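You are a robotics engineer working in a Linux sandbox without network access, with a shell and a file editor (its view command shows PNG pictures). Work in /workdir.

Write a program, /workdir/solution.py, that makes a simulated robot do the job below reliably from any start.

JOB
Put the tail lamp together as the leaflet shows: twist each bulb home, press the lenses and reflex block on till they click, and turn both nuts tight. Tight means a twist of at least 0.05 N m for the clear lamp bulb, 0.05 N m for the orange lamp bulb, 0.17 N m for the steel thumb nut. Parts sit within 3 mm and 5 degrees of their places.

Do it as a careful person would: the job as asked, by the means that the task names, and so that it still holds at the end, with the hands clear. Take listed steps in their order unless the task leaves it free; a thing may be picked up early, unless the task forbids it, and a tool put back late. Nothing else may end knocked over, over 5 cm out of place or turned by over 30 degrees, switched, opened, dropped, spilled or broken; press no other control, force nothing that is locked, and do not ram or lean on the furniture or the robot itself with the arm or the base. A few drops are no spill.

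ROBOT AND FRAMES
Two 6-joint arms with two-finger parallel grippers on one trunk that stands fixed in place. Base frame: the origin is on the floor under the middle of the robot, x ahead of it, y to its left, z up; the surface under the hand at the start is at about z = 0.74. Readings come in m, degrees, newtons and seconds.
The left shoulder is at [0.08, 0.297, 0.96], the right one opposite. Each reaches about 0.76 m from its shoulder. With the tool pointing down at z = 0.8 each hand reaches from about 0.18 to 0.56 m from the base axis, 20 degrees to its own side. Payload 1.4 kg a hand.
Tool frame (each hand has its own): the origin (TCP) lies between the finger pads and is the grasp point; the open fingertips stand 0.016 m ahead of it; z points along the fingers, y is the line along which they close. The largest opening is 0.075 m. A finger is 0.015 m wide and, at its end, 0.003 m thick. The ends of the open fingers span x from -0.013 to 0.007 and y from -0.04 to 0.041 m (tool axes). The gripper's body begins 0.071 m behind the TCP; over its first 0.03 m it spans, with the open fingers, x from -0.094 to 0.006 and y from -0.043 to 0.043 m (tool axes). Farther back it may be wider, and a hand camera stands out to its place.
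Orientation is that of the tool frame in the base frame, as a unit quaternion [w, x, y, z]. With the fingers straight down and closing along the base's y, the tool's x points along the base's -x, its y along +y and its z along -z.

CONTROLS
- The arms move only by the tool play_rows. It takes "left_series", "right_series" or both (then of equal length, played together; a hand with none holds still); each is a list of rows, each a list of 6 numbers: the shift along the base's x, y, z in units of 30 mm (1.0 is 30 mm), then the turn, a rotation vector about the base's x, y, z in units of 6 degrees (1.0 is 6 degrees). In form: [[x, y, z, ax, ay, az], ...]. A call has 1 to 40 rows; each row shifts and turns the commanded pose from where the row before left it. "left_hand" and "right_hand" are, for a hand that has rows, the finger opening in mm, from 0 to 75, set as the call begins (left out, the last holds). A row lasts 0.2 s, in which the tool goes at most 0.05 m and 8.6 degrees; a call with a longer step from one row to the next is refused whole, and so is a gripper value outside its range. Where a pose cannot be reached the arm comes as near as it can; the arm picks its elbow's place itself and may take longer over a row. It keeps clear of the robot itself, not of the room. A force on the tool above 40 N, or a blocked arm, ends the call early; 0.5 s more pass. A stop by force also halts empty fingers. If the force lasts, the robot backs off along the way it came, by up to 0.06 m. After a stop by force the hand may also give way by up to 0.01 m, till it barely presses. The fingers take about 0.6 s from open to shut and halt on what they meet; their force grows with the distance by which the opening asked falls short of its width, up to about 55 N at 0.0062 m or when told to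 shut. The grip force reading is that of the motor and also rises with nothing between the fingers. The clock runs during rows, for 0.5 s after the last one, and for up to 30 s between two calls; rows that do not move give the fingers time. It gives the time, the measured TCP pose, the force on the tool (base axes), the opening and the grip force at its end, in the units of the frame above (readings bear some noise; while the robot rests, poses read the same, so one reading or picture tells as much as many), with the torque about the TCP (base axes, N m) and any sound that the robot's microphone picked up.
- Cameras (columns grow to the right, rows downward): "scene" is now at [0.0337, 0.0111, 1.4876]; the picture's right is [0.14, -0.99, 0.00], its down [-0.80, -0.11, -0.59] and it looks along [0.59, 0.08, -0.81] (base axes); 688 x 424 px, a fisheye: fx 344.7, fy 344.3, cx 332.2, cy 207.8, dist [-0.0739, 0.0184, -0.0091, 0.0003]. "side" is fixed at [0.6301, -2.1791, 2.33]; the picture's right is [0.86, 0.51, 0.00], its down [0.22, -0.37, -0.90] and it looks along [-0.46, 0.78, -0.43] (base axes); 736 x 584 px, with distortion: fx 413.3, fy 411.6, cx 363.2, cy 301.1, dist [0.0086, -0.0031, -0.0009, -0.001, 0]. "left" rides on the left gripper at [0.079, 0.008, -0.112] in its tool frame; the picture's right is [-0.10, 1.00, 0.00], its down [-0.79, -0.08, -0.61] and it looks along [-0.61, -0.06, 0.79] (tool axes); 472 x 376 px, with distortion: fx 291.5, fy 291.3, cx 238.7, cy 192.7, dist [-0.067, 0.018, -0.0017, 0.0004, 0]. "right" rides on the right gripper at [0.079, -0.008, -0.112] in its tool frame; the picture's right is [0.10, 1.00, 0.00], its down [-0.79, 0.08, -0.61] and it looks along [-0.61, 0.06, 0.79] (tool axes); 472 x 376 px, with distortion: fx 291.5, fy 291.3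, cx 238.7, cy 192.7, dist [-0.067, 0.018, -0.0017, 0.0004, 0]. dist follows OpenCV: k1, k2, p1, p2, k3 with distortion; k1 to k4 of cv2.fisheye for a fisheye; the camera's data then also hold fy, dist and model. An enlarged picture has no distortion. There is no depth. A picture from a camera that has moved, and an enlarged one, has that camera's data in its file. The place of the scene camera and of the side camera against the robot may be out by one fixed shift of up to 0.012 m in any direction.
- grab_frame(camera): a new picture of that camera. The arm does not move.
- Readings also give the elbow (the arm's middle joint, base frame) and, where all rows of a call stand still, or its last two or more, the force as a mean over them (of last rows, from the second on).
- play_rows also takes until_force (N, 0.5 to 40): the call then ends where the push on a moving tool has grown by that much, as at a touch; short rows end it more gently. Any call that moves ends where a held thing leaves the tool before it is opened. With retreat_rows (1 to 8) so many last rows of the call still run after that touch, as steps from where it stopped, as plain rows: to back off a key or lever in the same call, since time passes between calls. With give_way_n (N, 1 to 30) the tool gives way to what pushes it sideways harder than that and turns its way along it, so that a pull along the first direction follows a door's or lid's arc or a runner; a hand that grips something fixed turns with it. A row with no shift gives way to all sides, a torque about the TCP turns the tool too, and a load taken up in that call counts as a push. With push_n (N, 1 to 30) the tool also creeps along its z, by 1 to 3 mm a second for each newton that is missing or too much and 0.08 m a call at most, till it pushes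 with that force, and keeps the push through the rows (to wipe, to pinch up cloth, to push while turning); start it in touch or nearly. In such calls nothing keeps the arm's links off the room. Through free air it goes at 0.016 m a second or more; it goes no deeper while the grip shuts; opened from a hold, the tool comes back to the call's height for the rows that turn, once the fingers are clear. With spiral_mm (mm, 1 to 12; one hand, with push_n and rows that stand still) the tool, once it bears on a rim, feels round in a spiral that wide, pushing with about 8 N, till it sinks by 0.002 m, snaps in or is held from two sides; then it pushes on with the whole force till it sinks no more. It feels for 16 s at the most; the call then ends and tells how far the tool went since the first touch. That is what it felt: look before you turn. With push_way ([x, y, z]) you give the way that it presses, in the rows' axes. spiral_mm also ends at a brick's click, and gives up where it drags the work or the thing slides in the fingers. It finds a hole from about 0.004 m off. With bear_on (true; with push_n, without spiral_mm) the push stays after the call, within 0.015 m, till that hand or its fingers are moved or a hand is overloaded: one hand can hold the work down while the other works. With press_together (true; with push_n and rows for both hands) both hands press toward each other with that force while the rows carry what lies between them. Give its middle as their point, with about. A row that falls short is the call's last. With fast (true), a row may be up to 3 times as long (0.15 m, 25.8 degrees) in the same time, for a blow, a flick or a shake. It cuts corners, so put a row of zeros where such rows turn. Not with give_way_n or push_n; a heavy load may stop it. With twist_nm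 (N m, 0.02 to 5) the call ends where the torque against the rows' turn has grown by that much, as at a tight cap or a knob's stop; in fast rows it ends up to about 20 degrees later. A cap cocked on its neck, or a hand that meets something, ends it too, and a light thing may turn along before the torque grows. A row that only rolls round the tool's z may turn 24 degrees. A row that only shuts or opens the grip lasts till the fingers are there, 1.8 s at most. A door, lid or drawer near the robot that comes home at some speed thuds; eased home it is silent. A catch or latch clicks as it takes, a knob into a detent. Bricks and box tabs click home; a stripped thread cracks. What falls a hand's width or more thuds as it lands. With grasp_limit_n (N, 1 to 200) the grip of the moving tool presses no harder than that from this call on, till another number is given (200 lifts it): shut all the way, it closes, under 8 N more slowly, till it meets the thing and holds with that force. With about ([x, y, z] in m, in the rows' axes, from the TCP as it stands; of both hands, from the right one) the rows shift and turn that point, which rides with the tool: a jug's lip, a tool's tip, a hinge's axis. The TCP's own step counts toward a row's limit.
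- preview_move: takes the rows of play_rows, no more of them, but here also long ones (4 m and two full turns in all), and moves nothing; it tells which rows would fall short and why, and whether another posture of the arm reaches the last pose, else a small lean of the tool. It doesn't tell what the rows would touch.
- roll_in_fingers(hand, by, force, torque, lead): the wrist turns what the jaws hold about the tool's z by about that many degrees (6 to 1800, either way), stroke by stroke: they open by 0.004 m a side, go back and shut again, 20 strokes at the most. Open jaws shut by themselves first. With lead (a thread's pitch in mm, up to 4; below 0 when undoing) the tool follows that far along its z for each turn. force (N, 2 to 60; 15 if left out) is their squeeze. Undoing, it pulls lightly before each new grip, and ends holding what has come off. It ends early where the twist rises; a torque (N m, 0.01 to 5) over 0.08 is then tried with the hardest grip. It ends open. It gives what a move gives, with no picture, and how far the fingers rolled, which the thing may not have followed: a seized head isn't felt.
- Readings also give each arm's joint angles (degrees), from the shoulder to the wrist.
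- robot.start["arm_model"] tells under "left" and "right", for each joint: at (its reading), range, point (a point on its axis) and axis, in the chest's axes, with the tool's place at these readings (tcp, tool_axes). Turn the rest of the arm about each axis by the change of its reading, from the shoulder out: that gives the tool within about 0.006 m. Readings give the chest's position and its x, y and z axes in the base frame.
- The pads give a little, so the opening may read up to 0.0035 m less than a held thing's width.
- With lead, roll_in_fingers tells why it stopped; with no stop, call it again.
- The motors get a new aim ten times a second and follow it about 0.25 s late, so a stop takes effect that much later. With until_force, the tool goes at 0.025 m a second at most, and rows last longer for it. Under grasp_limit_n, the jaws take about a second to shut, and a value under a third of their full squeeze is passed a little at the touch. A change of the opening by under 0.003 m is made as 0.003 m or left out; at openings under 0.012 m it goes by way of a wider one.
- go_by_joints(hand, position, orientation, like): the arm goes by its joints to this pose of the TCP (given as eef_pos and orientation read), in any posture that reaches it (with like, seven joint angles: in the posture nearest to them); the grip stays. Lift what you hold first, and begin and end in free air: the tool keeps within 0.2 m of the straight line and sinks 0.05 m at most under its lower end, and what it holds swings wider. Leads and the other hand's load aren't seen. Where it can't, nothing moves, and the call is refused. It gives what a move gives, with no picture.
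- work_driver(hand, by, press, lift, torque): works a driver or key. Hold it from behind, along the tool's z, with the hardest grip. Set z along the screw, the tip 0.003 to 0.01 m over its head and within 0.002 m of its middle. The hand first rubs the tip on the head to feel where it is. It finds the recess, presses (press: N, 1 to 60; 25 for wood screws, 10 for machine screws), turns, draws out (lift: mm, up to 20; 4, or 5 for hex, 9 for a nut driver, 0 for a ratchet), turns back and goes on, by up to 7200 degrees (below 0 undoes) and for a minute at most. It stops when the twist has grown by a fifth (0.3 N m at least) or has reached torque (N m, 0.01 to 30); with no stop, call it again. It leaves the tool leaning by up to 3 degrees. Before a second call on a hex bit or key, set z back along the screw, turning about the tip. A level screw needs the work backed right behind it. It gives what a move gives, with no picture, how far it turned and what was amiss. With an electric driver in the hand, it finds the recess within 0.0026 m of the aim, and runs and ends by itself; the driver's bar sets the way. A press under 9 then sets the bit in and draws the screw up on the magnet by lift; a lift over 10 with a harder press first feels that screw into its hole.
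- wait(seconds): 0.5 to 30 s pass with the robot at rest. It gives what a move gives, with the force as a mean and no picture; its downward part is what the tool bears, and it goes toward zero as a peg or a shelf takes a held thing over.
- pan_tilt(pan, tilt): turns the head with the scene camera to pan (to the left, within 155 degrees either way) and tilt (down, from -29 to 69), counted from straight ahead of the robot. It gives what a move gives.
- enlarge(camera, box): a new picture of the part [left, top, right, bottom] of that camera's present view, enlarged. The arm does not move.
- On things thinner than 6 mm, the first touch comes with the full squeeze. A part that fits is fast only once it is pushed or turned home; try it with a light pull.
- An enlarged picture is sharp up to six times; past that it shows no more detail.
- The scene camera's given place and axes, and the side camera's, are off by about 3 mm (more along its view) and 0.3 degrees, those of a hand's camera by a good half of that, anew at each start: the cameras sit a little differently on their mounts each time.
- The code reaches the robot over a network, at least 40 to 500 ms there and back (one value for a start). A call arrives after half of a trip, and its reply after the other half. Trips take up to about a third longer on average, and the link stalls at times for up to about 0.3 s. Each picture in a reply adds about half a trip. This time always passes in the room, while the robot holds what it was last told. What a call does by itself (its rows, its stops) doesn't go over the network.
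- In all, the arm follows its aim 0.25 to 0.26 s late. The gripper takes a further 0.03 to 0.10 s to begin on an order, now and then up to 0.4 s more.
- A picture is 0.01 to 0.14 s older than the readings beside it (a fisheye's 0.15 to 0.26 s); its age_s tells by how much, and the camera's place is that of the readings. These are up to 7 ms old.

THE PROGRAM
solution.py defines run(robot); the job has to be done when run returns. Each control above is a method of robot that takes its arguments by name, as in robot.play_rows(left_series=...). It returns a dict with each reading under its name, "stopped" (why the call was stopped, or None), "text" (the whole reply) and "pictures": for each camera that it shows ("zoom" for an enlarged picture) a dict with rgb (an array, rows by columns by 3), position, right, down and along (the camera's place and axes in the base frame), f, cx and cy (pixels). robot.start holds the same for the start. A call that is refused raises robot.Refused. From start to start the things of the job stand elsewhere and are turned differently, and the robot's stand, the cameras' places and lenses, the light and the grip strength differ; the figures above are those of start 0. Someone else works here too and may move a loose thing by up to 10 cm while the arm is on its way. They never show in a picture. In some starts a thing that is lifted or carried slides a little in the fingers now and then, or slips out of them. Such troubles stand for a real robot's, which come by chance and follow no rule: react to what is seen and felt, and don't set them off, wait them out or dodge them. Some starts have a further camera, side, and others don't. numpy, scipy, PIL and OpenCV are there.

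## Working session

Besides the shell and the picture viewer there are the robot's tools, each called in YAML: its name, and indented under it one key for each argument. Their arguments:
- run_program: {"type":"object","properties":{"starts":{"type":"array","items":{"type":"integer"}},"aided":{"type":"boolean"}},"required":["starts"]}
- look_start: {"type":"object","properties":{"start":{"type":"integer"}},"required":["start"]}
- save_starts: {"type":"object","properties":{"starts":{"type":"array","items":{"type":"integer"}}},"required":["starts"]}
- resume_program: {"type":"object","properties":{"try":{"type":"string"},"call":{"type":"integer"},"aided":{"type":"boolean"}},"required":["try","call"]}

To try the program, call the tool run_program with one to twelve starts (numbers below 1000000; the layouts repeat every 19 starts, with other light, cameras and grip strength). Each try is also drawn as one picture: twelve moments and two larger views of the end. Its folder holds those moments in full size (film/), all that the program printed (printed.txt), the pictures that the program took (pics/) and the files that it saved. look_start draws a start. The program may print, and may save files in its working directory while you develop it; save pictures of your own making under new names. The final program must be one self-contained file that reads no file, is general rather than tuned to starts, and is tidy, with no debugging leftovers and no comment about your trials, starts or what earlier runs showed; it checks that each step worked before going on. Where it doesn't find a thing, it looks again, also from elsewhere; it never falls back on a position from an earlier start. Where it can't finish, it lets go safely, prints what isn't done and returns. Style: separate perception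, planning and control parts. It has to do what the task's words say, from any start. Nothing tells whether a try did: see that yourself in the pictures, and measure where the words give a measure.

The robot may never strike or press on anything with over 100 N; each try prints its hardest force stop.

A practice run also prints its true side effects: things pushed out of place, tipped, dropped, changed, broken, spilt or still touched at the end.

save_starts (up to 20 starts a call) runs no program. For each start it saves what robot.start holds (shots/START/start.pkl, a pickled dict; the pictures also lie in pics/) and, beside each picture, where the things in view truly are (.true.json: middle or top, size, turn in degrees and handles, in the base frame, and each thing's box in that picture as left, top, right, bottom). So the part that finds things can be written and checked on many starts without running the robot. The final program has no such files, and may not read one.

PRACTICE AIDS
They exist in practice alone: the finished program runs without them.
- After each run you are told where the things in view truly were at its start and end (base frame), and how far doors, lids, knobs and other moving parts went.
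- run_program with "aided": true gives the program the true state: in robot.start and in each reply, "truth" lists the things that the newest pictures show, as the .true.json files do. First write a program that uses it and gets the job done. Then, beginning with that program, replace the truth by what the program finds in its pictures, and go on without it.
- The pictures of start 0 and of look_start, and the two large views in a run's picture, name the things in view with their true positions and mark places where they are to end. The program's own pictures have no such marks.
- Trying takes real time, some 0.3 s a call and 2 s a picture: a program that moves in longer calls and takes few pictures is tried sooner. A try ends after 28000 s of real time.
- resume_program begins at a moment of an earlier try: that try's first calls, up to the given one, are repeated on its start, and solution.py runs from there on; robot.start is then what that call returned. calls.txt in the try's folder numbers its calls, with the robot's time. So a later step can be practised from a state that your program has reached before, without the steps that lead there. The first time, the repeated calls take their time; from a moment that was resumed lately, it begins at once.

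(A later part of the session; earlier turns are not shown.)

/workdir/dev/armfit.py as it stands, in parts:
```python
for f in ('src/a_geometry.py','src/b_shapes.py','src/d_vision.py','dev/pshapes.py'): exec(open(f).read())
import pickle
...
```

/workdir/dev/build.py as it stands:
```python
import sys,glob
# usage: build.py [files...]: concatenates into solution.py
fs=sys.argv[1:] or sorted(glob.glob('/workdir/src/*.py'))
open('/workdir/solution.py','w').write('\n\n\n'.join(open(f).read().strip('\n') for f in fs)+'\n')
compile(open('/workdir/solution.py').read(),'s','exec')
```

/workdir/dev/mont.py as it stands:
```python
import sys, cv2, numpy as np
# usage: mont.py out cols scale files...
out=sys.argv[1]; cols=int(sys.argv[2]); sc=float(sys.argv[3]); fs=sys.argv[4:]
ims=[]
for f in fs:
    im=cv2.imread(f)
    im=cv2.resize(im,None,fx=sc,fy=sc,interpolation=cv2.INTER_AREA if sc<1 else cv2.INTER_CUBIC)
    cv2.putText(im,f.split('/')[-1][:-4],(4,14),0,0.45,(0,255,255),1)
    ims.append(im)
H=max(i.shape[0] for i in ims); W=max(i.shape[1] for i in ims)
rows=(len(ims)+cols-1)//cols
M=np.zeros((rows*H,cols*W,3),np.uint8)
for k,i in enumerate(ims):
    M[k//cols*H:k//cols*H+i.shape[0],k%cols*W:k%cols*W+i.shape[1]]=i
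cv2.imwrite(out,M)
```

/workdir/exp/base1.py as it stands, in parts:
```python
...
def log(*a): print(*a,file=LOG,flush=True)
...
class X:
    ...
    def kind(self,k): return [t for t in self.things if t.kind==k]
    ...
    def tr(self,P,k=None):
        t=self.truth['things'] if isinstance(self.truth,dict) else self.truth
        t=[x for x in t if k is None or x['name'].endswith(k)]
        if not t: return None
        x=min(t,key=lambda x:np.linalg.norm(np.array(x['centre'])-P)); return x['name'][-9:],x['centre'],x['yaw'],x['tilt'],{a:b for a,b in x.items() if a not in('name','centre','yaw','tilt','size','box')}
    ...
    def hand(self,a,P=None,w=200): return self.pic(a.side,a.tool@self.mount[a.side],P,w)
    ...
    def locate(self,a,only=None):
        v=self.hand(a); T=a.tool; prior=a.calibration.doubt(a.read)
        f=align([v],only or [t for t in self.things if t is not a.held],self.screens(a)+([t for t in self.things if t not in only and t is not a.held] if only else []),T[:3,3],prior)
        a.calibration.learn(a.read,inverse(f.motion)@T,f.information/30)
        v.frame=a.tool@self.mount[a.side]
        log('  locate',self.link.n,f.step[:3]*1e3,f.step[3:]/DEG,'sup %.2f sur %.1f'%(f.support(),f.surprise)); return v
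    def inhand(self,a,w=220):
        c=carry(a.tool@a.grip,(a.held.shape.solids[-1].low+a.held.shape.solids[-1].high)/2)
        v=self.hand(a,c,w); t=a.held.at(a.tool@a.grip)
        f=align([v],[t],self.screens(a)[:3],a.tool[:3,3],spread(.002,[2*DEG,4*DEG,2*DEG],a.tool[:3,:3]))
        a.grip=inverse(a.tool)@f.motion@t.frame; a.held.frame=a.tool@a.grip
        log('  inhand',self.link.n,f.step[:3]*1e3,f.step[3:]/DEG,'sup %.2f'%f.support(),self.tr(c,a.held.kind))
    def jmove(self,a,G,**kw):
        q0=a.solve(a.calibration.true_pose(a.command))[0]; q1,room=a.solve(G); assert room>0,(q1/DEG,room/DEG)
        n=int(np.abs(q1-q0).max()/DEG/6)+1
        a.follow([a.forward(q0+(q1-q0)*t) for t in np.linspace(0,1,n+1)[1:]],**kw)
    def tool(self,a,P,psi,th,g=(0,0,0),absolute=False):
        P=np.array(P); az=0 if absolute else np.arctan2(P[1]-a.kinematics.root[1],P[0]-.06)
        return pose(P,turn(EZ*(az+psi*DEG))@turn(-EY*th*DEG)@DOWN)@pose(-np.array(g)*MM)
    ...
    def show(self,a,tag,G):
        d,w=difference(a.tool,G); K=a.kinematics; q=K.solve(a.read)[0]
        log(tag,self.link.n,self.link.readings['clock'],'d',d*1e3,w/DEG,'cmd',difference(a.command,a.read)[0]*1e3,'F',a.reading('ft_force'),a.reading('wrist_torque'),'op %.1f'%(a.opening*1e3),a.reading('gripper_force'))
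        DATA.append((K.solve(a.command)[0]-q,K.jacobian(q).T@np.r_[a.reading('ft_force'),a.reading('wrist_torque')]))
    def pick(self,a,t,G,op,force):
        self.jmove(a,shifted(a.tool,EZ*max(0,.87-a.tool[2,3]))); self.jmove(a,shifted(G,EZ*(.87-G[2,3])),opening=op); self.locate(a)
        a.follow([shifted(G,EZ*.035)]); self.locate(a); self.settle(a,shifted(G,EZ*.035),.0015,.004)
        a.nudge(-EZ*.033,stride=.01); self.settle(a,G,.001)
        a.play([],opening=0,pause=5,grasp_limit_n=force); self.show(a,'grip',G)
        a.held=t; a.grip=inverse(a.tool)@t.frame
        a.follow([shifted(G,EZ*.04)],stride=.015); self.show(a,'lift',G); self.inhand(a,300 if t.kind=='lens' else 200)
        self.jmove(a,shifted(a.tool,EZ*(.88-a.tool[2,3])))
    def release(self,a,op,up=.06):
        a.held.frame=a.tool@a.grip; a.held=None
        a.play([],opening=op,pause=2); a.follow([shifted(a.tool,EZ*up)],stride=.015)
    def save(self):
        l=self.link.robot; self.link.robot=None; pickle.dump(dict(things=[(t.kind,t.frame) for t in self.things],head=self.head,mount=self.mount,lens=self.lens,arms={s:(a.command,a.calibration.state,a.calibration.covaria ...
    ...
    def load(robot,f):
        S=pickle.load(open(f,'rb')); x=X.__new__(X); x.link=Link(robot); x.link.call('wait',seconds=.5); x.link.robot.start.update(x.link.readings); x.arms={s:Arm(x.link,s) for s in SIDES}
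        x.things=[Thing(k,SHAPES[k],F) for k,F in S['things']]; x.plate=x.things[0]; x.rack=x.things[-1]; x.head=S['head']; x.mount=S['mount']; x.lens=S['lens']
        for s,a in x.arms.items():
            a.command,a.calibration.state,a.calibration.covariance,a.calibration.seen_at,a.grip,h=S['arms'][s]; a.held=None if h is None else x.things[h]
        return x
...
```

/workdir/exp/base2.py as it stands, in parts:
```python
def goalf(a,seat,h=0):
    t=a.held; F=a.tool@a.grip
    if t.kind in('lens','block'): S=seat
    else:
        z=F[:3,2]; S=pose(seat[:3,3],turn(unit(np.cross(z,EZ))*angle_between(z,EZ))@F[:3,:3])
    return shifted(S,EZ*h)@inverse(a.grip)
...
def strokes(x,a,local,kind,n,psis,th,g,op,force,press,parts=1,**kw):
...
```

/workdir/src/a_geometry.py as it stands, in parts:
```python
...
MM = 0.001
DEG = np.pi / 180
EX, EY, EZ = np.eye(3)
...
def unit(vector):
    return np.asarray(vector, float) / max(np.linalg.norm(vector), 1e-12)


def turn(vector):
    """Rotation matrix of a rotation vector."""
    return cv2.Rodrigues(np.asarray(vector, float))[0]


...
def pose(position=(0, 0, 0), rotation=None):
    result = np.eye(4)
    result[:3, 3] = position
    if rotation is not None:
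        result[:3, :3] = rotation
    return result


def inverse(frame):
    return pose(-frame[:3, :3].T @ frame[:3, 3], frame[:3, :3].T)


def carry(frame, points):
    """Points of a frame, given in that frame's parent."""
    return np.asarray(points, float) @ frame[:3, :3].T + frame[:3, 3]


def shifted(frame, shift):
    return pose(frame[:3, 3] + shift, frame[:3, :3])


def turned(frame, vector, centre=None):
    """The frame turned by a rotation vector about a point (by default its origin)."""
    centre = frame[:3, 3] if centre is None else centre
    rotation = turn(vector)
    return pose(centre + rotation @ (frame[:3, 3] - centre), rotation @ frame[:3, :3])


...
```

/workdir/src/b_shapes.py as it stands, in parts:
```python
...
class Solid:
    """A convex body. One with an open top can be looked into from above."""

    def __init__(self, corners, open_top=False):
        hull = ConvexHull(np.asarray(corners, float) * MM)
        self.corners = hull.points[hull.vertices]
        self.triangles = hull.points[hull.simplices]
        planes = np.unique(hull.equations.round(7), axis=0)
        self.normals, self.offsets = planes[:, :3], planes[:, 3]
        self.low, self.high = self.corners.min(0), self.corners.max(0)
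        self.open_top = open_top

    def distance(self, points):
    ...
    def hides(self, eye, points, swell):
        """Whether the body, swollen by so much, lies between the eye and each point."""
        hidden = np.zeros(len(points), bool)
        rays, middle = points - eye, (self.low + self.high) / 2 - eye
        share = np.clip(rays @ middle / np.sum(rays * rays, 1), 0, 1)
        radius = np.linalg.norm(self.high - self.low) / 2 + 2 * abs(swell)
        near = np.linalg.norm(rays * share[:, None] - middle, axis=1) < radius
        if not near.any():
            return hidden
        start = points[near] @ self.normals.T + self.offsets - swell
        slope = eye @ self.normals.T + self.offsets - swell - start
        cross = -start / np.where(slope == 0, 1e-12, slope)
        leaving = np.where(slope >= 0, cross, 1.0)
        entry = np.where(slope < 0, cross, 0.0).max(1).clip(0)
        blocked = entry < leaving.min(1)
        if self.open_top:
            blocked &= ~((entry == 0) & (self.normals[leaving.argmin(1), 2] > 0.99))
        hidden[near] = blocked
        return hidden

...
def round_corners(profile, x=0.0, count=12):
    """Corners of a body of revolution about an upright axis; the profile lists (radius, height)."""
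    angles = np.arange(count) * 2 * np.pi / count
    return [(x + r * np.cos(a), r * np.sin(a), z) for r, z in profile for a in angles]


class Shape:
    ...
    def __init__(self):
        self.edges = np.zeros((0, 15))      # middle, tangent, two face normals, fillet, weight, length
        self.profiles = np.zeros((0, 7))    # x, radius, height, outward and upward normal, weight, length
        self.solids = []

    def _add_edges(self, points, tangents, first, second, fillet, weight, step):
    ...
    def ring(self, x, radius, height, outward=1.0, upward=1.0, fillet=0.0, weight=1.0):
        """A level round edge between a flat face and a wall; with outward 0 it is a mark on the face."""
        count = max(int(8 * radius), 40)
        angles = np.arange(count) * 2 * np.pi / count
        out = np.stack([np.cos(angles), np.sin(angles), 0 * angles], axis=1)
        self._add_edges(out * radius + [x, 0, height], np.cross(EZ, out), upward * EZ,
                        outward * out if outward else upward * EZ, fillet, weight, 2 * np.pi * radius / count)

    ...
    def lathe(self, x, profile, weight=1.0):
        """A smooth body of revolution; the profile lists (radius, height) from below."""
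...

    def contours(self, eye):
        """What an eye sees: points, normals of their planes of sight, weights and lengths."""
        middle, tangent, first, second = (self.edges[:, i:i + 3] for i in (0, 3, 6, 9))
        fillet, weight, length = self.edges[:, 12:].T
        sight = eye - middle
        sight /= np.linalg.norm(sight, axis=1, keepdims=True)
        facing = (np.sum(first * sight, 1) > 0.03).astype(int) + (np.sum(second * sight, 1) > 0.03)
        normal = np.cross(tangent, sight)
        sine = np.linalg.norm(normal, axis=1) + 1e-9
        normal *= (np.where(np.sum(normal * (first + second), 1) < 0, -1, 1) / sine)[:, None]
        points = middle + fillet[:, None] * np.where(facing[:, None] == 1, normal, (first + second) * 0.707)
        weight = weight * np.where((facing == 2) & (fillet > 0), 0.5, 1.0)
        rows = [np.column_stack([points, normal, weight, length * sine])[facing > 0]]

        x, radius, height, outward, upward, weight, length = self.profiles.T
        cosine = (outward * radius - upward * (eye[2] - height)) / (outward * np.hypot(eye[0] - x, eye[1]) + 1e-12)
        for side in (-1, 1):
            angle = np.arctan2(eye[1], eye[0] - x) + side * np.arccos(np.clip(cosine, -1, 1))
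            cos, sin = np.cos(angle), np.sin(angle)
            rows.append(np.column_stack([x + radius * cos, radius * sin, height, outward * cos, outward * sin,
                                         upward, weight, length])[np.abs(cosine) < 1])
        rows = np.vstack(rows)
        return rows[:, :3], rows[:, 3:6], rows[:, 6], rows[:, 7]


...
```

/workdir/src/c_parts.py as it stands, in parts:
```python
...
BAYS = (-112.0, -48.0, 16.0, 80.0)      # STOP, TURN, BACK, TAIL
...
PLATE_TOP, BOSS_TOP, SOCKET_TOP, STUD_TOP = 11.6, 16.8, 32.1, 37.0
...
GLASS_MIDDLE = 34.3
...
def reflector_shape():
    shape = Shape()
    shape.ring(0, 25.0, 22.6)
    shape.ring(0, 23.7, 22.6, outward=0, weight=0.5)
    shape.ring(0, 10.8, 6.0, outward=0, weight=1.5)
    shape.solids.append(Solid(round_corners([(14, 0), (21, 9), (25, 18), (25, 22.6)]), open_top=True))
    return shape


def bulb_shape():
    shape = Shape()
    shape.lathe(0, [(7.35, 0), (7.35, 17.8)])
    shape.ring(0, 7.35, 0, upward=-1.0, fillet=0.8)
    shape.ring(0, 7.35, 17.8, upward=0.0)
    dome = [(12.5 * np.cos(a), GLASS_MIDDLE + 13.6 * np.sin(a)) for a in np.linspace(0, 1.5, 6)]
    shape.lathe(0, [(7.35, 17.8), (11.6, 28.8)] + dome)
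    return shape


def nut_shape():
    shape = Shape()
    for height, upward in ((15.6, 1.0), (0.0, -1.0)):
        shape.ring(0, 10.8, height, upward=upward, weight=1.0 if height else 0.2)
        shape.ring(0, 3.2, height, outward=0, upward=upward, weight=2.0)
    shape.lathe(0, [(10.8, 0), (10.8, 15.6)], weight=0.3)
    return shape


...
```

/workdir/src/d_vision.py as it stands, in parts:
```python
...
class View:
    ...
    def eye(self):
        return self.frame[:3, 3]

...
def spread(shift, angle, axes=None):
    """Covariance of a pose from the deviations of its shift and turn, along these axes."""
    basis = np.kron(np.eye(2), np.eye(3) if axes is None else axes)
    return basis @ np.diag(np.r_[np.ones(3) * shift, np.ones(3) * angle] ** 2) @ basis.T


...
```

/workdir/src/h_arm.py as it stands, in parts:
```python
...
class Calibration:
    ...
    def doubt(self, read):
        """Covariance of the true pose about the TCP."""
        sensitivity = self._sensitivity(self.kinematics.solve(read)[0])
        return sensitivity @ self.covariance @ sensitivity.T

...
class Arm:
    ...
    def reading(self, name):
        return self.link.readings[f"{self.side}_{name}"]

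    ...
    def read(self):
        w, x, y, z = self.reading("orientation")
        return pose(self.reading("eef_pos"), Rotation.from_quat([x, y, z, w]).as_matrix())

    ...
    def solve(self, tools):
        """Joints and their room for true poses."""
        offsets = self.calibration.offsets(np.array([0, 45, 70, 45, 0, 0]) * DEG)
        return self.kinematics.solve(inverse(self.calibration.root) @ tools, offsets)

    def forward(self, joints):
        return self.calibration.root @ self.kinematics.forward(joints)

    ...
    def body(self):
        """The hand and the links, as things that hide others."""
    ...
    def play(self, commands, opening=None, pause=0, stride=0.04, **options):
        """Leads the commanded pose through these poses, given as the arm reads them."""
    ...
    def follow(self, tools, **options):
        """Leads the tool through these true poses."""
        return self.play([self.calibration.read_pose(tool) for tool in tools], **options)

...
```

```bash
cd /workdir && d=$(ls -d runs/016*); echo $d; grep -v 'locate' $d/log.txt | sed 's/cmd.*F \[/F [/; s/thumb nut//; s/foot_top_z//' | cut -c1-220
```

```text
runs/016_start18
FORCE 12
gripped 5 244.1 d [-1.  -1.5 -6.6] [ 0.1  0.6 -0.2] F [2.7, -1.2, 0.0] [-0.04, -0.03, 0.01] op 20.2 8.2
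turned 22 6 246.3 d [-0.5 -2.3 -7.2] [-0.4  0.5  0.9] F [-2.2, 0.1, -0.1] [0.07, 0.03, 0.07] op 21.4 14.0
246.3 ('', [0.447, 0.107, 0.772], -46.0, 0, {'': [0.764, 0.78]}) ([0.459, -0.06, 0.758], -86.0)
turned 0 8 248.7 d [ 0.4 -3.6 -6.9] [-0.5 -0.2  0.7] F [0.7, -0.8, 0.7] [0.03, 0.03, 0.06] op 20.1 11.3
248.7 ('', [0.447, 0.107, 0.772], -46.0, 0, {'': [0.764, 0.78]}) ([0.459, -0.06, 0.758], -86.0)
turned -22 10 250.7 d [ 2.2 -7.2 -6.4] [-1.3 -0.4  2.8] F [6.7, -3.7, 0.9] [-0.2, 0.08, 0.37] op 18.2 9.8
250.7 ('', [0.448, 0.108, 0.772], -48.0, 0, {'': [0.764, 0.78]}) ([0.453, -0.06, 0.758], -88.0)
turned -45 12 252.6 d [ 25.8 -15.9  -1. ] [-5.1 -5.3  7.3] F [2.0, -1.4, -0.6] [-0.47, 0.14, 1.02] op 17.3 8.5
252.6 ('', [0.477, 0.102, 0.777], -62.0, 8, {'': [0.767, 0.787]}) ([0.439, -0.062, 0.764], -104.0)
FORCE 20
gripped 17 258.4 d [-1.1 -3.9 -5.1] [-0.3  0.4 -0.4] F [9.4, -4.0, -2.6] [-0.04, 0.08, -0.05] op 16.3 0.2
turned 22 18 260.4 d [ 0.3  0.8 -4.1] [-0.1  0.2  0.3] F [-5.4, 2.0, 1.1] [-0.02, -0.03, 0.08] op 0.0 22.4
260.4 ('', [0.481, 0.1, 0.772], -61.0, 0, {'': [0.764, 0.78]}) ([0.441, -0.063, 0.758], -103.0)
turned 0 20 262.4 d [-0.2  1.8 -3.1] [0.6 0.1 0.2] F [-1.2, 1.8, 0.7] [-0.08, -0.04, 0.07] op 0.0 22.5
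262.4 ('', [0.481, 0.1, 0.772], -61.0, 0, {'': [0.764, 0.78]}) ([0.441, -0.063, 0.758], -103.0)
turned -22 22 264.5 d [ 1.3  7.2 -2.9] [ 1.3 -0.2  0.4] F [2.6, 0.7, 2.0] [-0.03, -0.06, 0.04] op 0.0 22.1
264.5 ('', [0.481, 0.1, 0.772], -61.0, 0, {'': [0.764, 0.78]}) ([0.441, -0.063, 0.758], -103.0)
turned -45 24 266.4 d [-1.9  0.7 -9.6] [0.6 0.2 0.3] F [-1.0, 1.4, -0.5] [0.0, -0.04, 0.04] op 0.0 22.8
266.4 ('', [0.481, 0.1, 0.772], -61.0, 0, {'': [0.764, 0.78]}) ([0.441, -0.063, 0.758], -103.0)
FORCE 30
gripped 29 272.6 d [-1.8 -2.3 -6.5] [ 0.4  0.4 -0.3] F [4.4, -1.7, -0.3] [-0.03, 0.05, -0.07] op 0.0 29.5
turned 22 30 274.6 d [ 0.8 -0.6 -5.7] [-0.  -0.2  0.2] F [1.0, 0.2, 0.5] [0.0, -0.01, 0.0] op 0.0 29.0
274.6 ('', [0.489, 0.1, 0.772], -63.0, 0, {'': [0.764, 0.78]}) ([0.446, -0.062, 0.758], -105.0)
turned 0 32 276.6 d [ 0.8 -0.4 -4.9] [-0.  -0.3  0. ] F [-1.8, -0.5, 0.8] [0.02, 0.02, 0.01] op 0.0 29.1
276.6 ('', [0.489, 0.1, 0.772], -63.0, 0, {'': [0.764, 0.78]}) ([0.446, -0.062, 0.758], -105.0)
turned -22 34 278.5 d [-0.5  0.3 -7.3] [0.3 0.2 0. ] F [0.1, 0.5, -0.6] [-0.01, -0.01, -0.01] op 0.0 28.9
278.5 ('', [0.489, 0.1, 0.772], -63.0, 0, {'': [0.764, 0.78]}) ([0.446, -0.062, 0.758], -105.0)
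turned -45 36 280.5 d [-0.4 -0.2 -9.3] [0.4 0.3 0.1] F [1.9, -0.7, -1.2] [0.0, -0.02, 0.0] op 0.0 29.0
280.5 ('', [0.489, 0.1, 0.772], -63.0, 0, {'': [0.764, 0.78]}) ([0.446, -0.062, 0.758], -105.0)
FORCE 45
gripped 41 286.6 d [ 0.6 -0.8 -1.9] [ 0.  -0.1 -0.2] F [7.8, -3.6, -0.6] [-0.03, 0.1, -0.06] op 0.0 42.4
turned 22 42 288.6 d [ 1.4 -0.9 -4.6] [-0.1 -0.4  0.2] F [-2.3, 1.2, 0.3] [-0.02, -0.02, -0.04] op 0.0 42.0
288.6 ('', [0.49, 0.101, 0.772], -63.0, 0, {'': [0.764, 0.78]}) ([0.447, -0.062, 0.758], -105.0)
turned 0 44 290.5 d [ 2.2 -0.5 -5. ] [-0.1 -0.3  0.4] F [-1.1, -0.5, 0.0] [0.0, -0.02, 0.04] op 0.0 41.9
290.5 ('', [0.49, 0.101, 0.772], -63.0, 0, {'': [0.764, 0.78]}) ([0.447, -0.062, 0.758], -105.0)
turned -22 46 292.4 d [ 0.2  0.  -8.1] [0.3 0.2 0.4] F [1.0, -0.1, -0.1] [0.04, 0.02, 0.01] op 0.0 43.1
292.4 ('', [0.49, 0.101, 0.772], -63.0, 0, {'': [0.764, 0.78]}) ([0.447, -0.062, 0.758], -105.0)
turned -45 48 294.4 d [ -1.    0.9 -10.2] [0.5 0.4 0.4] F [2.2, -1.6, -0.6] [0.04, 0.03, 0.07] op 0.0 42.0
294.4 ('', [0.49, 0.101, 0.772], -63.0, 0, {'': [0.764, 0.78]}) ([0.447, -0.062, 0.758], -105.0)
FORCE 200
gripped 53 300.4 d [-2.  -1.8 -5.9] [ 0.2  0.6 -0.3] F [0.6, -0.4, -0.7] [-0.04, 0.0, 0.0] op 0.0 42.6
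turned 22 54 302.4 d [ 1.5 -1.2 -5.6] [-0.  -0.2  0.2] F [-0.5, 0.5, 0.5] [-0.04, 0.02, 0.03] op 0.0 42.2
302.4 ('', [0.491, 0.101, 0.772], -63.0, 0, {'': [0.764, 0.78]}) ([0.447, -0.061, 0.758], -105.0)
turned 0 56 304.4 d [ 1.  -0.8 -5.6] [-0.1 -0.   0. ] F [-2.4, 1.3, 0.3] [-0.01, 0.01, 0.02] op 0.0 42.2
304.4 ('', [0.491, 0.101, 0.772], -63.0, 0, {'': [0.764, 0.78]}) ([0.447, -0.061, 0.758], -105.0)
turned -22 58 306.3 d [-0.5 -0.1 -8.9] [0.3 0.4 0.3] F [1.7, 0.0, -0.4] [0.05, -0.01, -0.01] op 0.0 42.5
306.3 ('', [0.491, 0.101, 0.772], -63.0, 0, {'': [0.764, 0.78]}) ([0.447, -0.061, 0.758], -105.0)
turned -45 60 308.2 d [-1.  -0.7 -9.9] [0.5 0.3 0.1] F [2.6, -0.5, -0.6] [0.0, -0.01, -0.02] op 0.0 42.5
308.2 ('', [0.491, 0.101, 0.772], -63.0, 0, {'': [0.764, 0.78]}) ([0.447, -0.061, 0.758], -105.0)
```

```bash
cd /workdir && P=runs/016_start18/pics; python3 dev/mont.py view/a.png 3 0.9 $(ls $P/*zoom.png | head -6)
```

```text
(no output)
```

View /workdir/view/a.png

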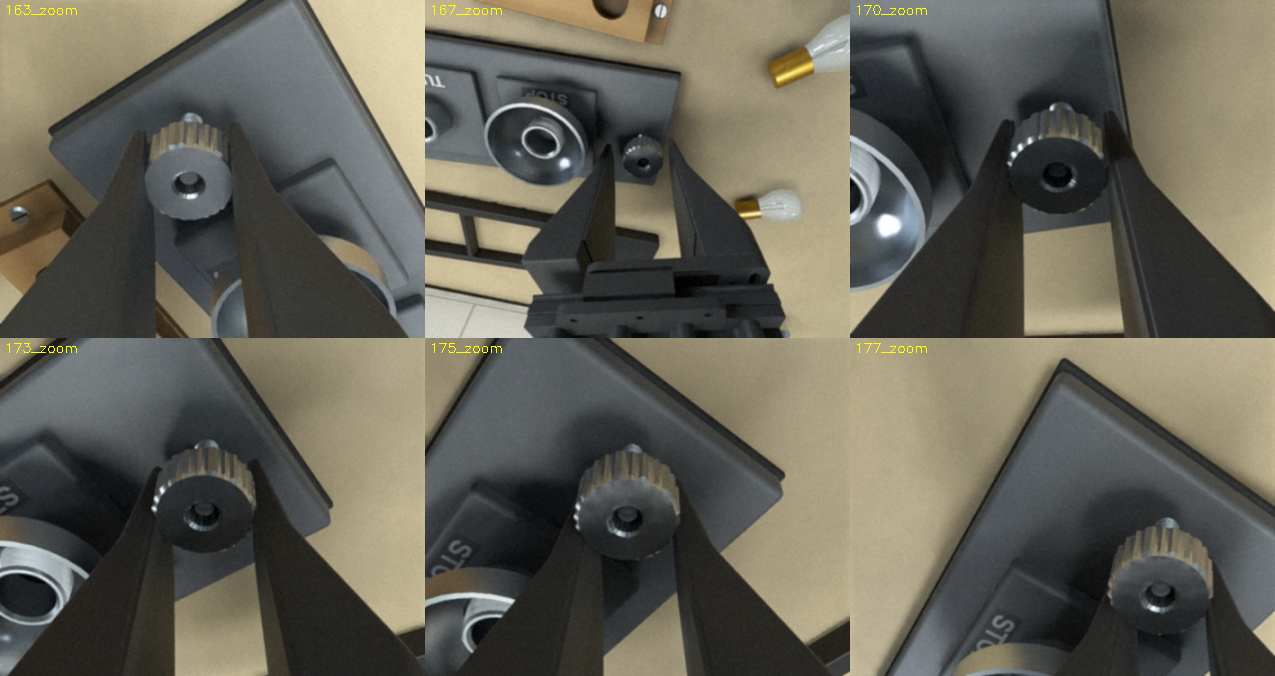

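```bash
cd /workdir && cat >> exp/base2.py <<'E'
SLACK=np.array([.25,.45,.05,.05,.15,.12])*DEG
def creep(a,d,w=(0,0,0),**kw):
    """true relative move with play compensation"""
    K=a.kinematics; c=K.solve(a.command)[0]
    if not hasattr(a,'y') or a.ycmd is not a.command: a.y=np.clip(K.solve(a.read)[0],c-SLACK,c+SLACK)
    dq=K.solve(turned(shifted(K.forward(a.y),d),w))[0]-a.y
    a.y=a.y+dq; c=a.y+SLACK*np.clip(dq/(.05*DEG),-1,1)
    a.play([K.forward(c)],pause=1,**kw); a.ycmd=a.command
def peck(x,a,ref,local,entry,w=200,n=6,depth=.008):
    B=turn(-EZ*a.solve(a.tool)[0][0]); S=lambda: ref.frame@local
    def err(): return (a.tool@a.grip)[:3,3]-S()[:3,3]
    def loc(): a.calibration.covariance[16:19,16:19]+=np.eye(3)*1e-6; x.locate(a,[x.plate,x.rack] if ref is x.rack else [ref])
    loc(); a.follow([goalf(a,S(),entry+.012)],stride=.015,pause=1); loc(); x.inhand(a,w)
    for k in range(n):
        for h in (.006,.003,.002,.0015):
            e=err()
            if h<.003 and np.hypot(*e[:2])<.0006: break
            creep(a,-e+EZ*min(entry+h,e[2])); loc(); log('hover',B@err()*1e3)
        creep(a,-err()+EZ*(entry-depth),stride=.004); loc(); x.inhand(a,w); log('peck',B@err()*1e3,a.reading('ft_force'))
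        if err()[2]<entry-.004: return True
        creep(a,EZ*(depth+.008)); loc()
E
cat > exp/e11.py <<'E'
def run(robot):
    x=X(robot); L=x.arms['left']; P=x.plate.frame
    best=[]
    for t in x.kind('bulb'):
        c=carry(t.frame,[0,0,GLASS_MIDDLE*MM]); z=-t.frame[:3,2]; az=np.arctan2(z[1],z[0])/DEG
        for a,th in ((az,40),(az+180,-32)):
            G=x.tool(L,c,a,th,(0,0,4),True); room=min(L.solve(G)[1],L.solve(shifted(G,EZ*.13))[1]); grip=inverse(G)@t.frame
            for b in (0,1):
              for yaw in range(0,360,10):
                S=P@pose([BAYS[b]*MM,0,.017],turn(EZ*yaw*DEG))@inverse(grip)
                best.append((min(room,L.solve(S)[1],L.solve(shifted(S,EZ*.07))[1]),len(best),t,G,S,b,th))
    best.sort(reverse=True); room,_,t,G,S,b,th=best[0]; log('choice',room/DEG,t.position*1e3,b,th,L.solve(G)[0]/DEG,L.solve(S)[0]/DEG)
    x.pick(L,t,G,.045,20)
    x.jmove(L,shifted(S,EZ*.07)); x.locate(L)
    peck(x,L,x.plate,pose([BAYS[b]*MM,0,SOCKET_TOP*MM]),0)
    x.save()
    for i in range(4): creep(L,-EZ*.006); x.show(L,'down',S); x.inhand(L)
    creep(L,EZ*.01); c=carry(L.tool@L.grip,[0,0,GLASS_MIDDLE*MM]); x.release(L,.04,.05); x.hand(L,c); log(x.tr(c,'bulb'))
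    x.jmove(L,shifted(L.tool,EZ*.04)); x.jmove(L,x.tool(L,c+EZ*.06,45,0)); x.locate(L); L.follow([x.tool(L,c+EZ*.025,45,0)]); x.locate(L,[x.plate]); L.follow([x.tool(L,c+EZ*.004,45,0)]); x.save()
    strokes(x,L,carry(inverse(x.plate.frame),c),'bulb',1,(45,-75),0,(0,0,4),.04,15,.006,8,twist_nm=.1)
E
python3 dev/build.py src/[abcd]_*.py src/h_arm.py exp/base1.py exp/base2.py exp/e11.py
```

```text
(no output)
```

run_program:
  starts: [37]
  aided: true

```text
start 37: the program ran to its end; ended at 117 s after 135 calls; force stops 0; side effects: none; picture: runs/017_start37/film.png
truly, at the start (base frame, m): lamp back plate middle [0.464, -0.064, 0.758], turned -87.0 degrees; lamp reflector middle [0.33, 0.133, 0.751], turned -11.0 degrees; lamp reflector middle [0.334, 0.271, 0.751], turned 128.0 degrees; lamp reflector middle [0.486, 0.407, 0.751], turned 43.0 degrees; lamp reflector middle [0.685, 0.329, 0.751], turned 26.0 degrees; lamp rim middle [0.578, -0.037, 0.746], turned -93.0 degrees; clear lamp bulb middle [0.379, 0.184, 0.751], turned -123.0 degrees; orange lamp bulb middle [0.317, 0.064, 0.751], turned -175.0 degrees; clear lamp bulb middle [0.485, 0.216, 0.751], turned -106.0 degrees; clear lamp bulb middle [0.618, 0.262, 0.751], turned 50.0 degrees; red lens middle [0.582, -0.301, 0.769], turned -17.0 degrees; orange lens middle [0.402, -0.338, 0.769], turned 26.0 degrees; red lens middle [0.579, -0.407, 0.769], turned -64.0 degrees; red reflex block middle [0.358, -0.192, 0.753], turned 65.0 degrees; steel thumb nut middle [0.628, 0.191, 0.748], turned 153.0 degrees; steel thumb nut middle [0.539, 0.277, 0.748], turned -69.0 degrees
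truly, at the end (base frame, m): lamp back plate middle [0.464, -0.064, 0.758], turned -87.0 degrees; lamp reflector middle [0.33, 0.133, 0.751], turned -11.0 degrees; lamp reflector middle [0.334, 0.271, 0.751], turned 128.0 degrees; lamp reflector middle [0.486, 0.407, 0.751], turned 43.0 degrees; lamp reflector middle [0.685, 0.329, 0.751], turned 26.0 degrees; lamp rim middle [0.578, -0.037, 0.746], turned -93.0 degrees; clear lamp bulb middle [0.379, 0.184, 0.751], turned -123.0 degrees; orange lamp bulb middle [0.317, 0.064, 0.751], turned -175.0 degrees; clear lamp bulb middle [0.485, 0.216, 0.751], turned -106.0 degrees; clear lamp bulb middle [0.455, 0.082, 0.78], turned 95.0 degrees; red lens middle [0.582, -0.301, 0.769], turned -17.0 degrees; orange lens middle [0.402, -0.338, 0.769], turned 26.0 degrees; clear lens middle [0.513, -0.505, 0.769], turned -179.0 degrees; red lens middle [0.579, -0.407, 0.769], turned -64.0 degrees; red reflex block middle [0.358, -0.192, 0.753], turned 65.0 degrees; steel thumb nut middle [0.628, 0.191, 0.748], turned 153.0 degrees
```

```bash
cd /workdir && d=$(ls -d runs/017*); echo $d; grep -v 'locate' $d/log.txt | sed 's/cmd.*F \[/F [/; s/lamp bulb//; s/foot_top_z//' | cut -c1-220
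```

```text
runs/017_start37
choice 20.52702633752478 [641.1 262.1 746.5] 0 40 [-4.6 51.7 90.2 -1.8  3.  -3.6] [-14.7  57.9  77.7  46.5 -40.  -86.8]
settle2 14 18.7 d [-0.2 -0.1 -0.5] [0.2 0.1 0.2] F [-0.6, 0.3, -0.2] [0.04, 0.01, 0.04] op 44.8 0.3
settle7 23 26.8 d [ 0.9 -0.1  1.3] [ 0.1 -0.4 -0.1] F [-2.0, 0.2, 6.1] [0.09, -0.01, 0.11] op 44.8 0.0
grip 24 29.8 d [1.3 0.3 1.3] [ 0.1 -0.5  0.1] F [-2.7, -0.5, 4.1] [0.0, 0.12, 0.0] op 24.0 16.7
lift 25 31.3 d [-2.2 -0.8 33.8] [ 0.2  0.4 -0. ] F [-2.8, -0.1, 0.0] [0.01, -0.08, -0.03] op 24.0 17.3
  inhand 26 [0. 0. 0.] [0. 0. 0.] sup 0.00 ('', [0.615, 0.265, 0.783], 63.0, 79, {'': [0.762, 0.803]})
  inhand 33 [0. 0. 0.] [0. 0. 0.] sup 0.00 ('', [0.455, 0.057, 0.812], 90.0, 1, {'': [0.788, 0.836]})
hover [-1.2  1.   4.9]
hover [ 0.9 -0.8  3.5]
hover [ 0.3 -0.9  1.7]
hover [0.4 0.  1.8]
  inhand 44 [0. 0. 0.] [0. 0. 0.] sup 0.00 ('', [0.453, 0.059, 0.797], 90.0, 1, {'': [0.773, 0.821]})
peck [0.  0.  0.4] [-4.7, 0.7, 3.6]
hover [0.2 0.3 6.2]
hover [-0.2  0.1  2.5]
  inhand 53 [0. 0. 0.] [0. 0. 0.] sup 0.00 ('', [0.454, 0.059, 0.797], 90.0, 0, {'': [0.773, 0.821]})
peck [ 0.7 -0.1  0.3] [-4.2, -0.2, 2.1]
hover [-0.  -0.1  5.3]
hover [1.9 0.2 4.3]
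hover [-0.5 -0.1  2.6]
  inhand 64 [0. 0. 0.] [0. 0. 0.] sup 0.00 ('', [0.455, 0.059, 0.797], 90.0, 0, {'': [0.773, 0.821]})
peck [ 1.7 -0.1  0.3] [-0.5, 0.1, 3.2]
hover [ 3.  -0.3  8.6]
hover [-1.4 -0.3  1.6]
hover [-1.3 -0.1  1.7]
hover [ 0.6 -1.4  2.1]
  inhand 77 [0. 0. 0.] [0. 0. 0.] sup 0.00 ('', [0.453, 0.059, 0.797], 90.0, 0, {'': [0.773, 0.821]})
peck [-0.4 -0.7  0.4] [-1.3, -0.4, 3.2]
hover [1.5 0.7 8.9]
hover [ 0.2 -0.1  5. ]
  inhand 86 [0. 0. 0.] [0. 0. 0.] sup 0.00 ('', [0.453, 0.059, 0.797], 90.0, 0, {'': [0.773, 0.821]})
peck [-0.7 -0.3  0.1] [-3.1, 0.7, 3.5]
hover [ 1.3 -0.1  7. ]
hover [ 0.4 -0.1  2.2]
  inhand 95 [0. 0. 0.] [0. 0. 0.] sup 0.00 ('', [0.454, 0.059, 0.797], 90.0, 0, {'': [0.773, 0.821]})
peck [ 0.5 -0.2  0. ] [-0.6, 0.2, 2.8]
SAVED 97
down 98 80.9 d [ 0.6  1.5 15.2] [0.3 0.9 0.3] F [3.1, 0.3, -1.8] [0.03, 0.0, 0.01] op 23.6 16.7
  inhand 99 [0. 0. 0.] [0. 0. 0.] sup 0.00 ('', [0.454, 0.06, 0.798], 90.0, 1, {'': [0.774, 0.822]})
down 100 82.1 d [ 0.7  1.9 13.5] [0.3 0.9 0.4] F [-1.3, 0.7, 2.7] [0.09, 0.02, -0.02] op 23.6 16.3
  inhand 101 [0. 0. 0.] [0. 0. 0.] sup 0.00 ('', [0.453, 0.06, 0.797], 90.0, 1, {'': [0.773, 0.821]})
down 102 83.3 d [ 0.7  1.7 13.1] [-0.2  1.2  0.4] F [-3.3, 0.9, 3.5] [0.11, 0.03, 0.0] op 23.6 16.1
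  inhand 103 [0. 0. 0.] [0. 0. 0.] sup 0.00 ('', [0.453, 0.06, 0.797], 90.0, 0, {'': [0.773, 0.821]})
down 104 84.6 d [ 0.7  1.  12.6] [-1.2  1.5  0.6] F [-0.2, 1.9, 5.5] [0.09, 0.09, -0.04] op 24.0 17.1
  inhand 105 [0. 0. 0.] [0. 0. 0.] sup 0.00 ('', [0.453, 0.06, 0.797], 90.0, 1, {'': [0.773, 0.821]})
('', [0.455, 0.082, 0.78], 95.0, 66, {'': [0.758, 0.801]})
SAVED 115
gripped 119 99.6 d [1.8 0.3 1.8] [ 0.2 -0.4  0.1] F [9.5, -3.6, -0.2] [-0.02, 0.1, 0.0] op 19.2 0.0
turned 30 120 101.5 d [ 1.3 -0.1 -3.6] [-0.1 -0.5  0.6] F [-3.2, 2.0, 0.1] [0.04, 0.01, 0.04] op 0.0 40.6
101.5 ('', [0.455, 0.082, 0.78], 95.0, 66, {'': [0.758, 0.801]}) ([0.464, -0.064, 0.758], -87.0)
turned 15 122 103.7 d [ 1.8 -0.1 -4.6] [-0.1 -0.4  0.2] F [1.3, 0.4, 0.4] [0.07, 0.02, 0.02] op 0.0 40.8
103.7 ('', [0.455, 0.082, 0.78], 95.0, 66, {'': [0.758, 0.801]}) ([0.464, -0.064, 0.758], -87.0)
turned 0 124 106.0 d [ 1.4  0.4 -3.8] [-0.3 -0.3  0.2] F [-2.2, 1.8, -0.1] [0.01, -0.03, 0.06] op 0.0 40.8
106.0 ('', [0.455, 0.082, 0.78], 95.0, 66, {'': [0.758, 0.801]}) ([0.464, -0.064, 0.758], -87.0)
turned -15 126 108.2 d [ 0.8  0.1 -6.5] [0.  0.1 0.4] F [2.1, -0.4, 0.1] [0.0, 0.01, 0.03] op 0.0 40.9
108.2 ('', [0.455, 0.082, 0.78], 95.0, 66, {'': [0.758, 0.801]}) ([0.464, -0.064, 0.758], -87.0)
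turned -30 128 110.4 d [-0.7  1.1 -9.3] [0.1 0.3 0.4] F [2.2, -1.3, -0.2] [0.01, 0.01, 0.02] op 0.0 40.8
110.4 ('', [0.455, 0.082, 0.78], 95.0, 66, {'': [0.758, 0.801]}) ([0.464, -0.064, 0.758], -87.0)
turned -45 130 112.6 d [-0.5  0.8 -9.3] [0.3 0.5 0.5] F [1.1, -0.9, -0.1] [0.02, 0.0, 0.02] op 0.0 40.2
112.6 ('', [0.455, 0.082, 0.78], 95.0, 66, {'': [0.758, 0.801]}) ([0.464, -0.064, 0.758], -87.0)
turned -60 132 114.8 d [-0.8  1.7 -9.1] [0.4 0.5 0.3] F [0.1, -0.7, -1.0] [0.03, 0.0, 0.03] op 0.0 40.9
114.8 ('', [0.455, 0.082, 0.78], 95.0, 66, {'': [0.758, 0.801]}) ([0.464, -0.064, 0.758], -87.0)
turned -75 134 117.1 d [-0.2  1.3 -8.9] [0.2 0.4 0.4] F [2.1, -1.6, -0.7] [0.03, 0.01, 0.01] op 0.0 40.9
117.1 ('', [0.455, 0.082, 0.78], 95.0, 66, {'': [0.758, 0.801]}) ([0.464, -0.064, 0.758], -87.0)
```

```bash
cd /workdir && P=runs/017_start37/pics; grep locate runs/017_start37/log.txt | head -6; python3 dev/mont.py view/a.png 3 0.9 $(ls $P/*zoom.png | sed -n '4,7p;9,10p')
```

```text
  locate 10 [ 0.2  2.1 -6.3] [-2.6 -0.3  1.3] sup 0.95 sur 1.9
  locate 12 [0.5 3.8 1.4] [-0.4 -0.4 -0.4] sup 0.95 sur 3.5
  locate 29 [-7.6  1.7  1.1] [ 0.1  0.5 -0.3] sup 0.68 sur 4.3
  locate 30 [-0.3  1.4  0.4] [-0.3  0.   0. ] sup 0.76 sur 1.4
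  locate 32 [ 0.   1.9 -0.5] [ 0.  -0.1  0.1] sup 0.71 sur 2.0
  locate 35 [ 1.1 -0.   0.5] [ 0.  -0.   0.2] sup 0.71 sur 1.8
```

View /workdir/view/a.png

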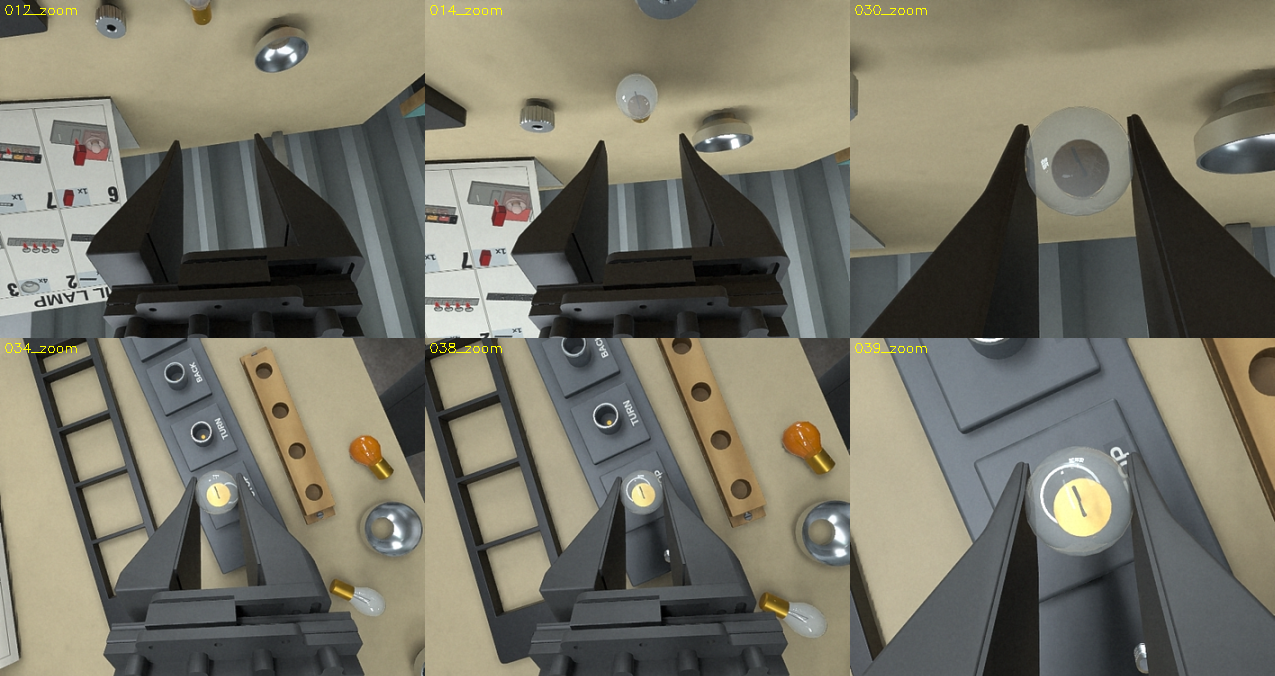

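```bash
cd /workdir && python3 - <<'E'
s=open('src/b_shapes.py').read()
s=s.replace('''    """A convex body. One with an open top can be looked into from above."""

    def __init__(self, corners, open_top=False):''','''    """A convex body. One with an open top can be looked into from above, one of glass from anywhere."""

    def __init__(self, corners, open_top=False, glass=False):''')
s=s.replace("        self.open_top = open_top\n","        self.open_top, self.glass = open_top, glass\n")
s=s.replace("        if not near.any():\n","        if not near.any() or (self.glass and swell < 0):\n")
s=s.replace("        self.solids = []\n","        self.domes = []\n        self.solids = []\n")
s=s.replace('''    def contours(self, eye):''','''    def dome(self, height, radius, rise, bottom):
        """The part above some level of an upright ellipsoid."""
        self.domes.append((EZ * height * MM, np.array([radius, radius, rise]) * MM, bottom * MM))

    def contours(self, eye):''')
s=s.replace('''        rows = np.vstack(rows)
        return rows[:, :3]''','''        for middle, radii, bottom in self.domes:
            sight = (eye - middle) / radii
            across = unit(np.cross(sight, [0.48, 0.6, 0.64]))
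            angles = np.arange(100) * 2 * np.pi / 100
            circle = np.outer(np.cos(angles), across) + np.outer(np.sin(angles), np.cross(unit(sight), across))
            ball = sight / (sight @ sight) + circle * np.sqrt(max(1 - 1 / (sight @ sight), 0))
            points, normal = middle + ball * radii, ball / radii
            normal /= np.linalg.norm(normal, axis=1, keepdims=True)
            extras = np.tile([1.0, radii[0] * angles[1]], (len(angles), 1))
            rows.append(np.hstack([points, normal, extras])[points[:, 2] > bottom])
        rows = np.vstack(rows)
        return rows[:, :3]''')
open('src/b_shapes.py','w').write(s)
s=open('src/c_parts.py').read()
s=s.replace('''    shape.ring(0, 7.35, 17.8, upward=0.0)
    dome = [(12.5 * np.cos(a), GLASS_MIDDLE + 13.6 * np.sin(a)) for a in np.linspace(0, 1.5, 6)]
    shape.lathe(0, [(7.35, 17.8), (11.6, 28.8)] + dome)
''','''    shape.ring(0, 7.35, 17.8)
    neck = [(7.35, 17.8), (11.45, 28.8)]
    shape.lathe(0, neck)
    shape.dome(GLASS_MIDDLE, 12.5, 13.6, 28.8)
    dome = [(12.5 * np.cos(a), GLASS_MIDDLE + 13.6 * np.sin(a)) for a in np.linspace(0, 1.5, 5)]
    shape.solids[-1] = Solid(round_corners(neck + dome), glass=True)
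''')
s=s.replace("shape.ring(0, 25.0, 22.6)","shape.ring(0, 24.75, 22.6)").replace("shape.ring(0, 23.7, 22.6","shape.ring(0, 23.45, 22.6").replace("shape.ring(0, 10.8, 6.0","shape.ring(0, 10.7, 6.1")
s=s.replace("shape.ring(0, 10.8, height","shape.ring(0, 10.4, height").replace("[(10.8, 0), (10.8, 15.6)]","[(10.4, 0), (10.4, 15.6)]")
open('src/c_parts.py','w').write(s)
s=open('exp/base1.py').read()
s=s.replace("prior=a.calibration.doubt(a.read)\n","prior=a.calibration.doubt(a.read)*4+spread(.002,.2*DEG)\n")
s=s.replace("f.information/30)","np.linalg.inv(np.linalg.inv(f.information/30+np.eye(6))+spread(.0003,.25*DEG)))")
open('exp/base1.py','w').write(s)
s=open('exp/e11.py').read()
s=s.replace("(0,0,4),True)","(0,0,7),True)")
open('exp/e11.py','w').write(s)
E
python3 dev/build.py src/[abcd]_*.py src/h_arm.py exp/base1.py exp/base2.py exp/e11.py
python3 - <<'E'
import pickle,numpy as np
np.set_printoptions(precision=2,suppress=True,linewidth=200)
D=pickle.load(open('/workdir/runs/008_start18/data.pkl','rb'))
for dq,t in D[-10:]: print(np.degrees(dq),-t)
E
```

```text
[ 0.14  1.85 -0.37 -1.15 -0.26  0.26] [-0.53  1.16  0.29 -0.35 -0.17  0.  ]
[-0.02  2.91 -0.   -2.5  -0.15  0.18] [-0.25  4.71  3.72  0.94  0.04  0.36]
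[ 0.02  3.91  0.48 -3.99 -0.15  0.22] [ 0.1   5.4   2.51 -0.51  0.27  0.22]
[-0.02  4.9   1.02 -5.63 -0.1   0.35] [-0.49  6.78  3.12 -0.72  0.08  0.22]
[-0.11  6.07  1.21 -6.88  0.11  0.26] [-0.49  7.46  2.69 -1.49  0.04  0.13]
[-0.15  7.22  1.45 -8.29  0.11  0.38] [-0.11 10.44  4.66 -1.21  0.2   0.15]
[-0.    7.88  1.5  -9.08  0.25  0.53] [ 0.38  9.91  3.37 -2.18  0.1  -0.1 ]
[  0.04   8.87   1.53 -10.36   0.25   0.52] [ 0.28 10.77  2.86 -2.94  0.19 -0.1 ]
[ -0.14   9.7    1.89 -12.03   0.22   0.38] [-0.06 11.58  2.63 -3.45  0.17 -0.06]
[-0.06 -0.33  0.15  0.    0.39  0.01] [-0.25  0.47  2.24  1.86  0.    0.3 ]
```

run_program:
  starts: [37]
  aided: true

```text
start 37: the program ran to its end; ended at 76 s after 72 calls; force stops 0; side effects: tl bulb is still touched; picture: runs/018_start37/film.png
truly, at the start (base frame, m): lamp back plate middle [0.464, -0.064, 0.758], turned -87.0 degrees; lamp reflector middle [0.33, 0.133, 0.751], turned -11.0 degrees; lamp reflector middle [0.334, 0.271, 0.751], turned 128.0 degrees; lamp reflector middle [0.486, 0.407, 0.751], turned 43.0 degrees; lamp reflector middle [0.685, 0.329, 0.751], turned 26.0 degrees; lamp rim middle [0.578, -0.037, 0.746], turned -93.0 degrees; clear lamp bulb middle [0.379, 0.184, 0.751], turned -123.0 degrees; orange lamp bulb middle [0.317, 0.064, 0.751], turned -175.0 degrees; clear lamp bulb middle [0.485, 0.216, 0.751], turned -106.0 degrees; clear lamp bulb middle [0.618, 0.262, 0.751], turned 50.0 degrees; red lens middle [0.582, -0.301, 0.769], turned -17.0 degrees; orange lens middle [0.402, -0.338, 0.769], turned 26.0 degrees; red lens middle [0.579, -0.407, 0.769], turned -64.0 degrees; red reflex block middle [0.358, -0.192, 0.753], turned 65.0 degrees; steel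 thumb nut middle [0.628, 0.191, 0.748], turned 153.0 degrees; steel thumb nut middle [0.539, 0.277, 0.748], turned -69.0 degrees
truly, at the end (base frame, m): lamp back plate middle [0.463, -0.063, 0.758], turned -87.0 degrees; lamp reflector middle [0.33, 0.133, 0.751], turned -11.0 degrees; lamp reflector middle [0.334, 0.271, 0.751], turned 128.0 degrees; lamp reflector middle [0.486, 0.407, 0.751], turned 43.0 degrees; lamp reflector middle [0.685, 0.329, 0.751], turned 26.0 degrees; lamp rim middle [0.578, -0.037, 0.746], turned -93.0 degrees; clear lamp bulb middle [0.458, 0.049, 0.782], turned -29.0 degrees; orange lamp bulb middle [0.317, 0.064, 0.751], turned -175.0 degrees; clear lamp bulb middle [0.485, 0.216, 0.751], turned -106.0 degrees; clear lamp bulb middle [0.618, 0.262, 0.751], turned 50.0 degrees; red lens middle [0.582, -0.301, 0.769], turned -17.0 degrees; orange lens middle [0.402, -0.338, 0.769], turned 26.0 degrees; clear lens middle [0.513, -0.505, 0.769], turned -179.0 degrees; red lens middle [0.579, -0.407, 0.769], turned -64.0 degrees; red reflex block middle [0.358, -0.192, 0.753], turned 65.0 degrees; steel thumb nut middle [0.628, 0.191, 0.748], turned 153.0 degrees
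```

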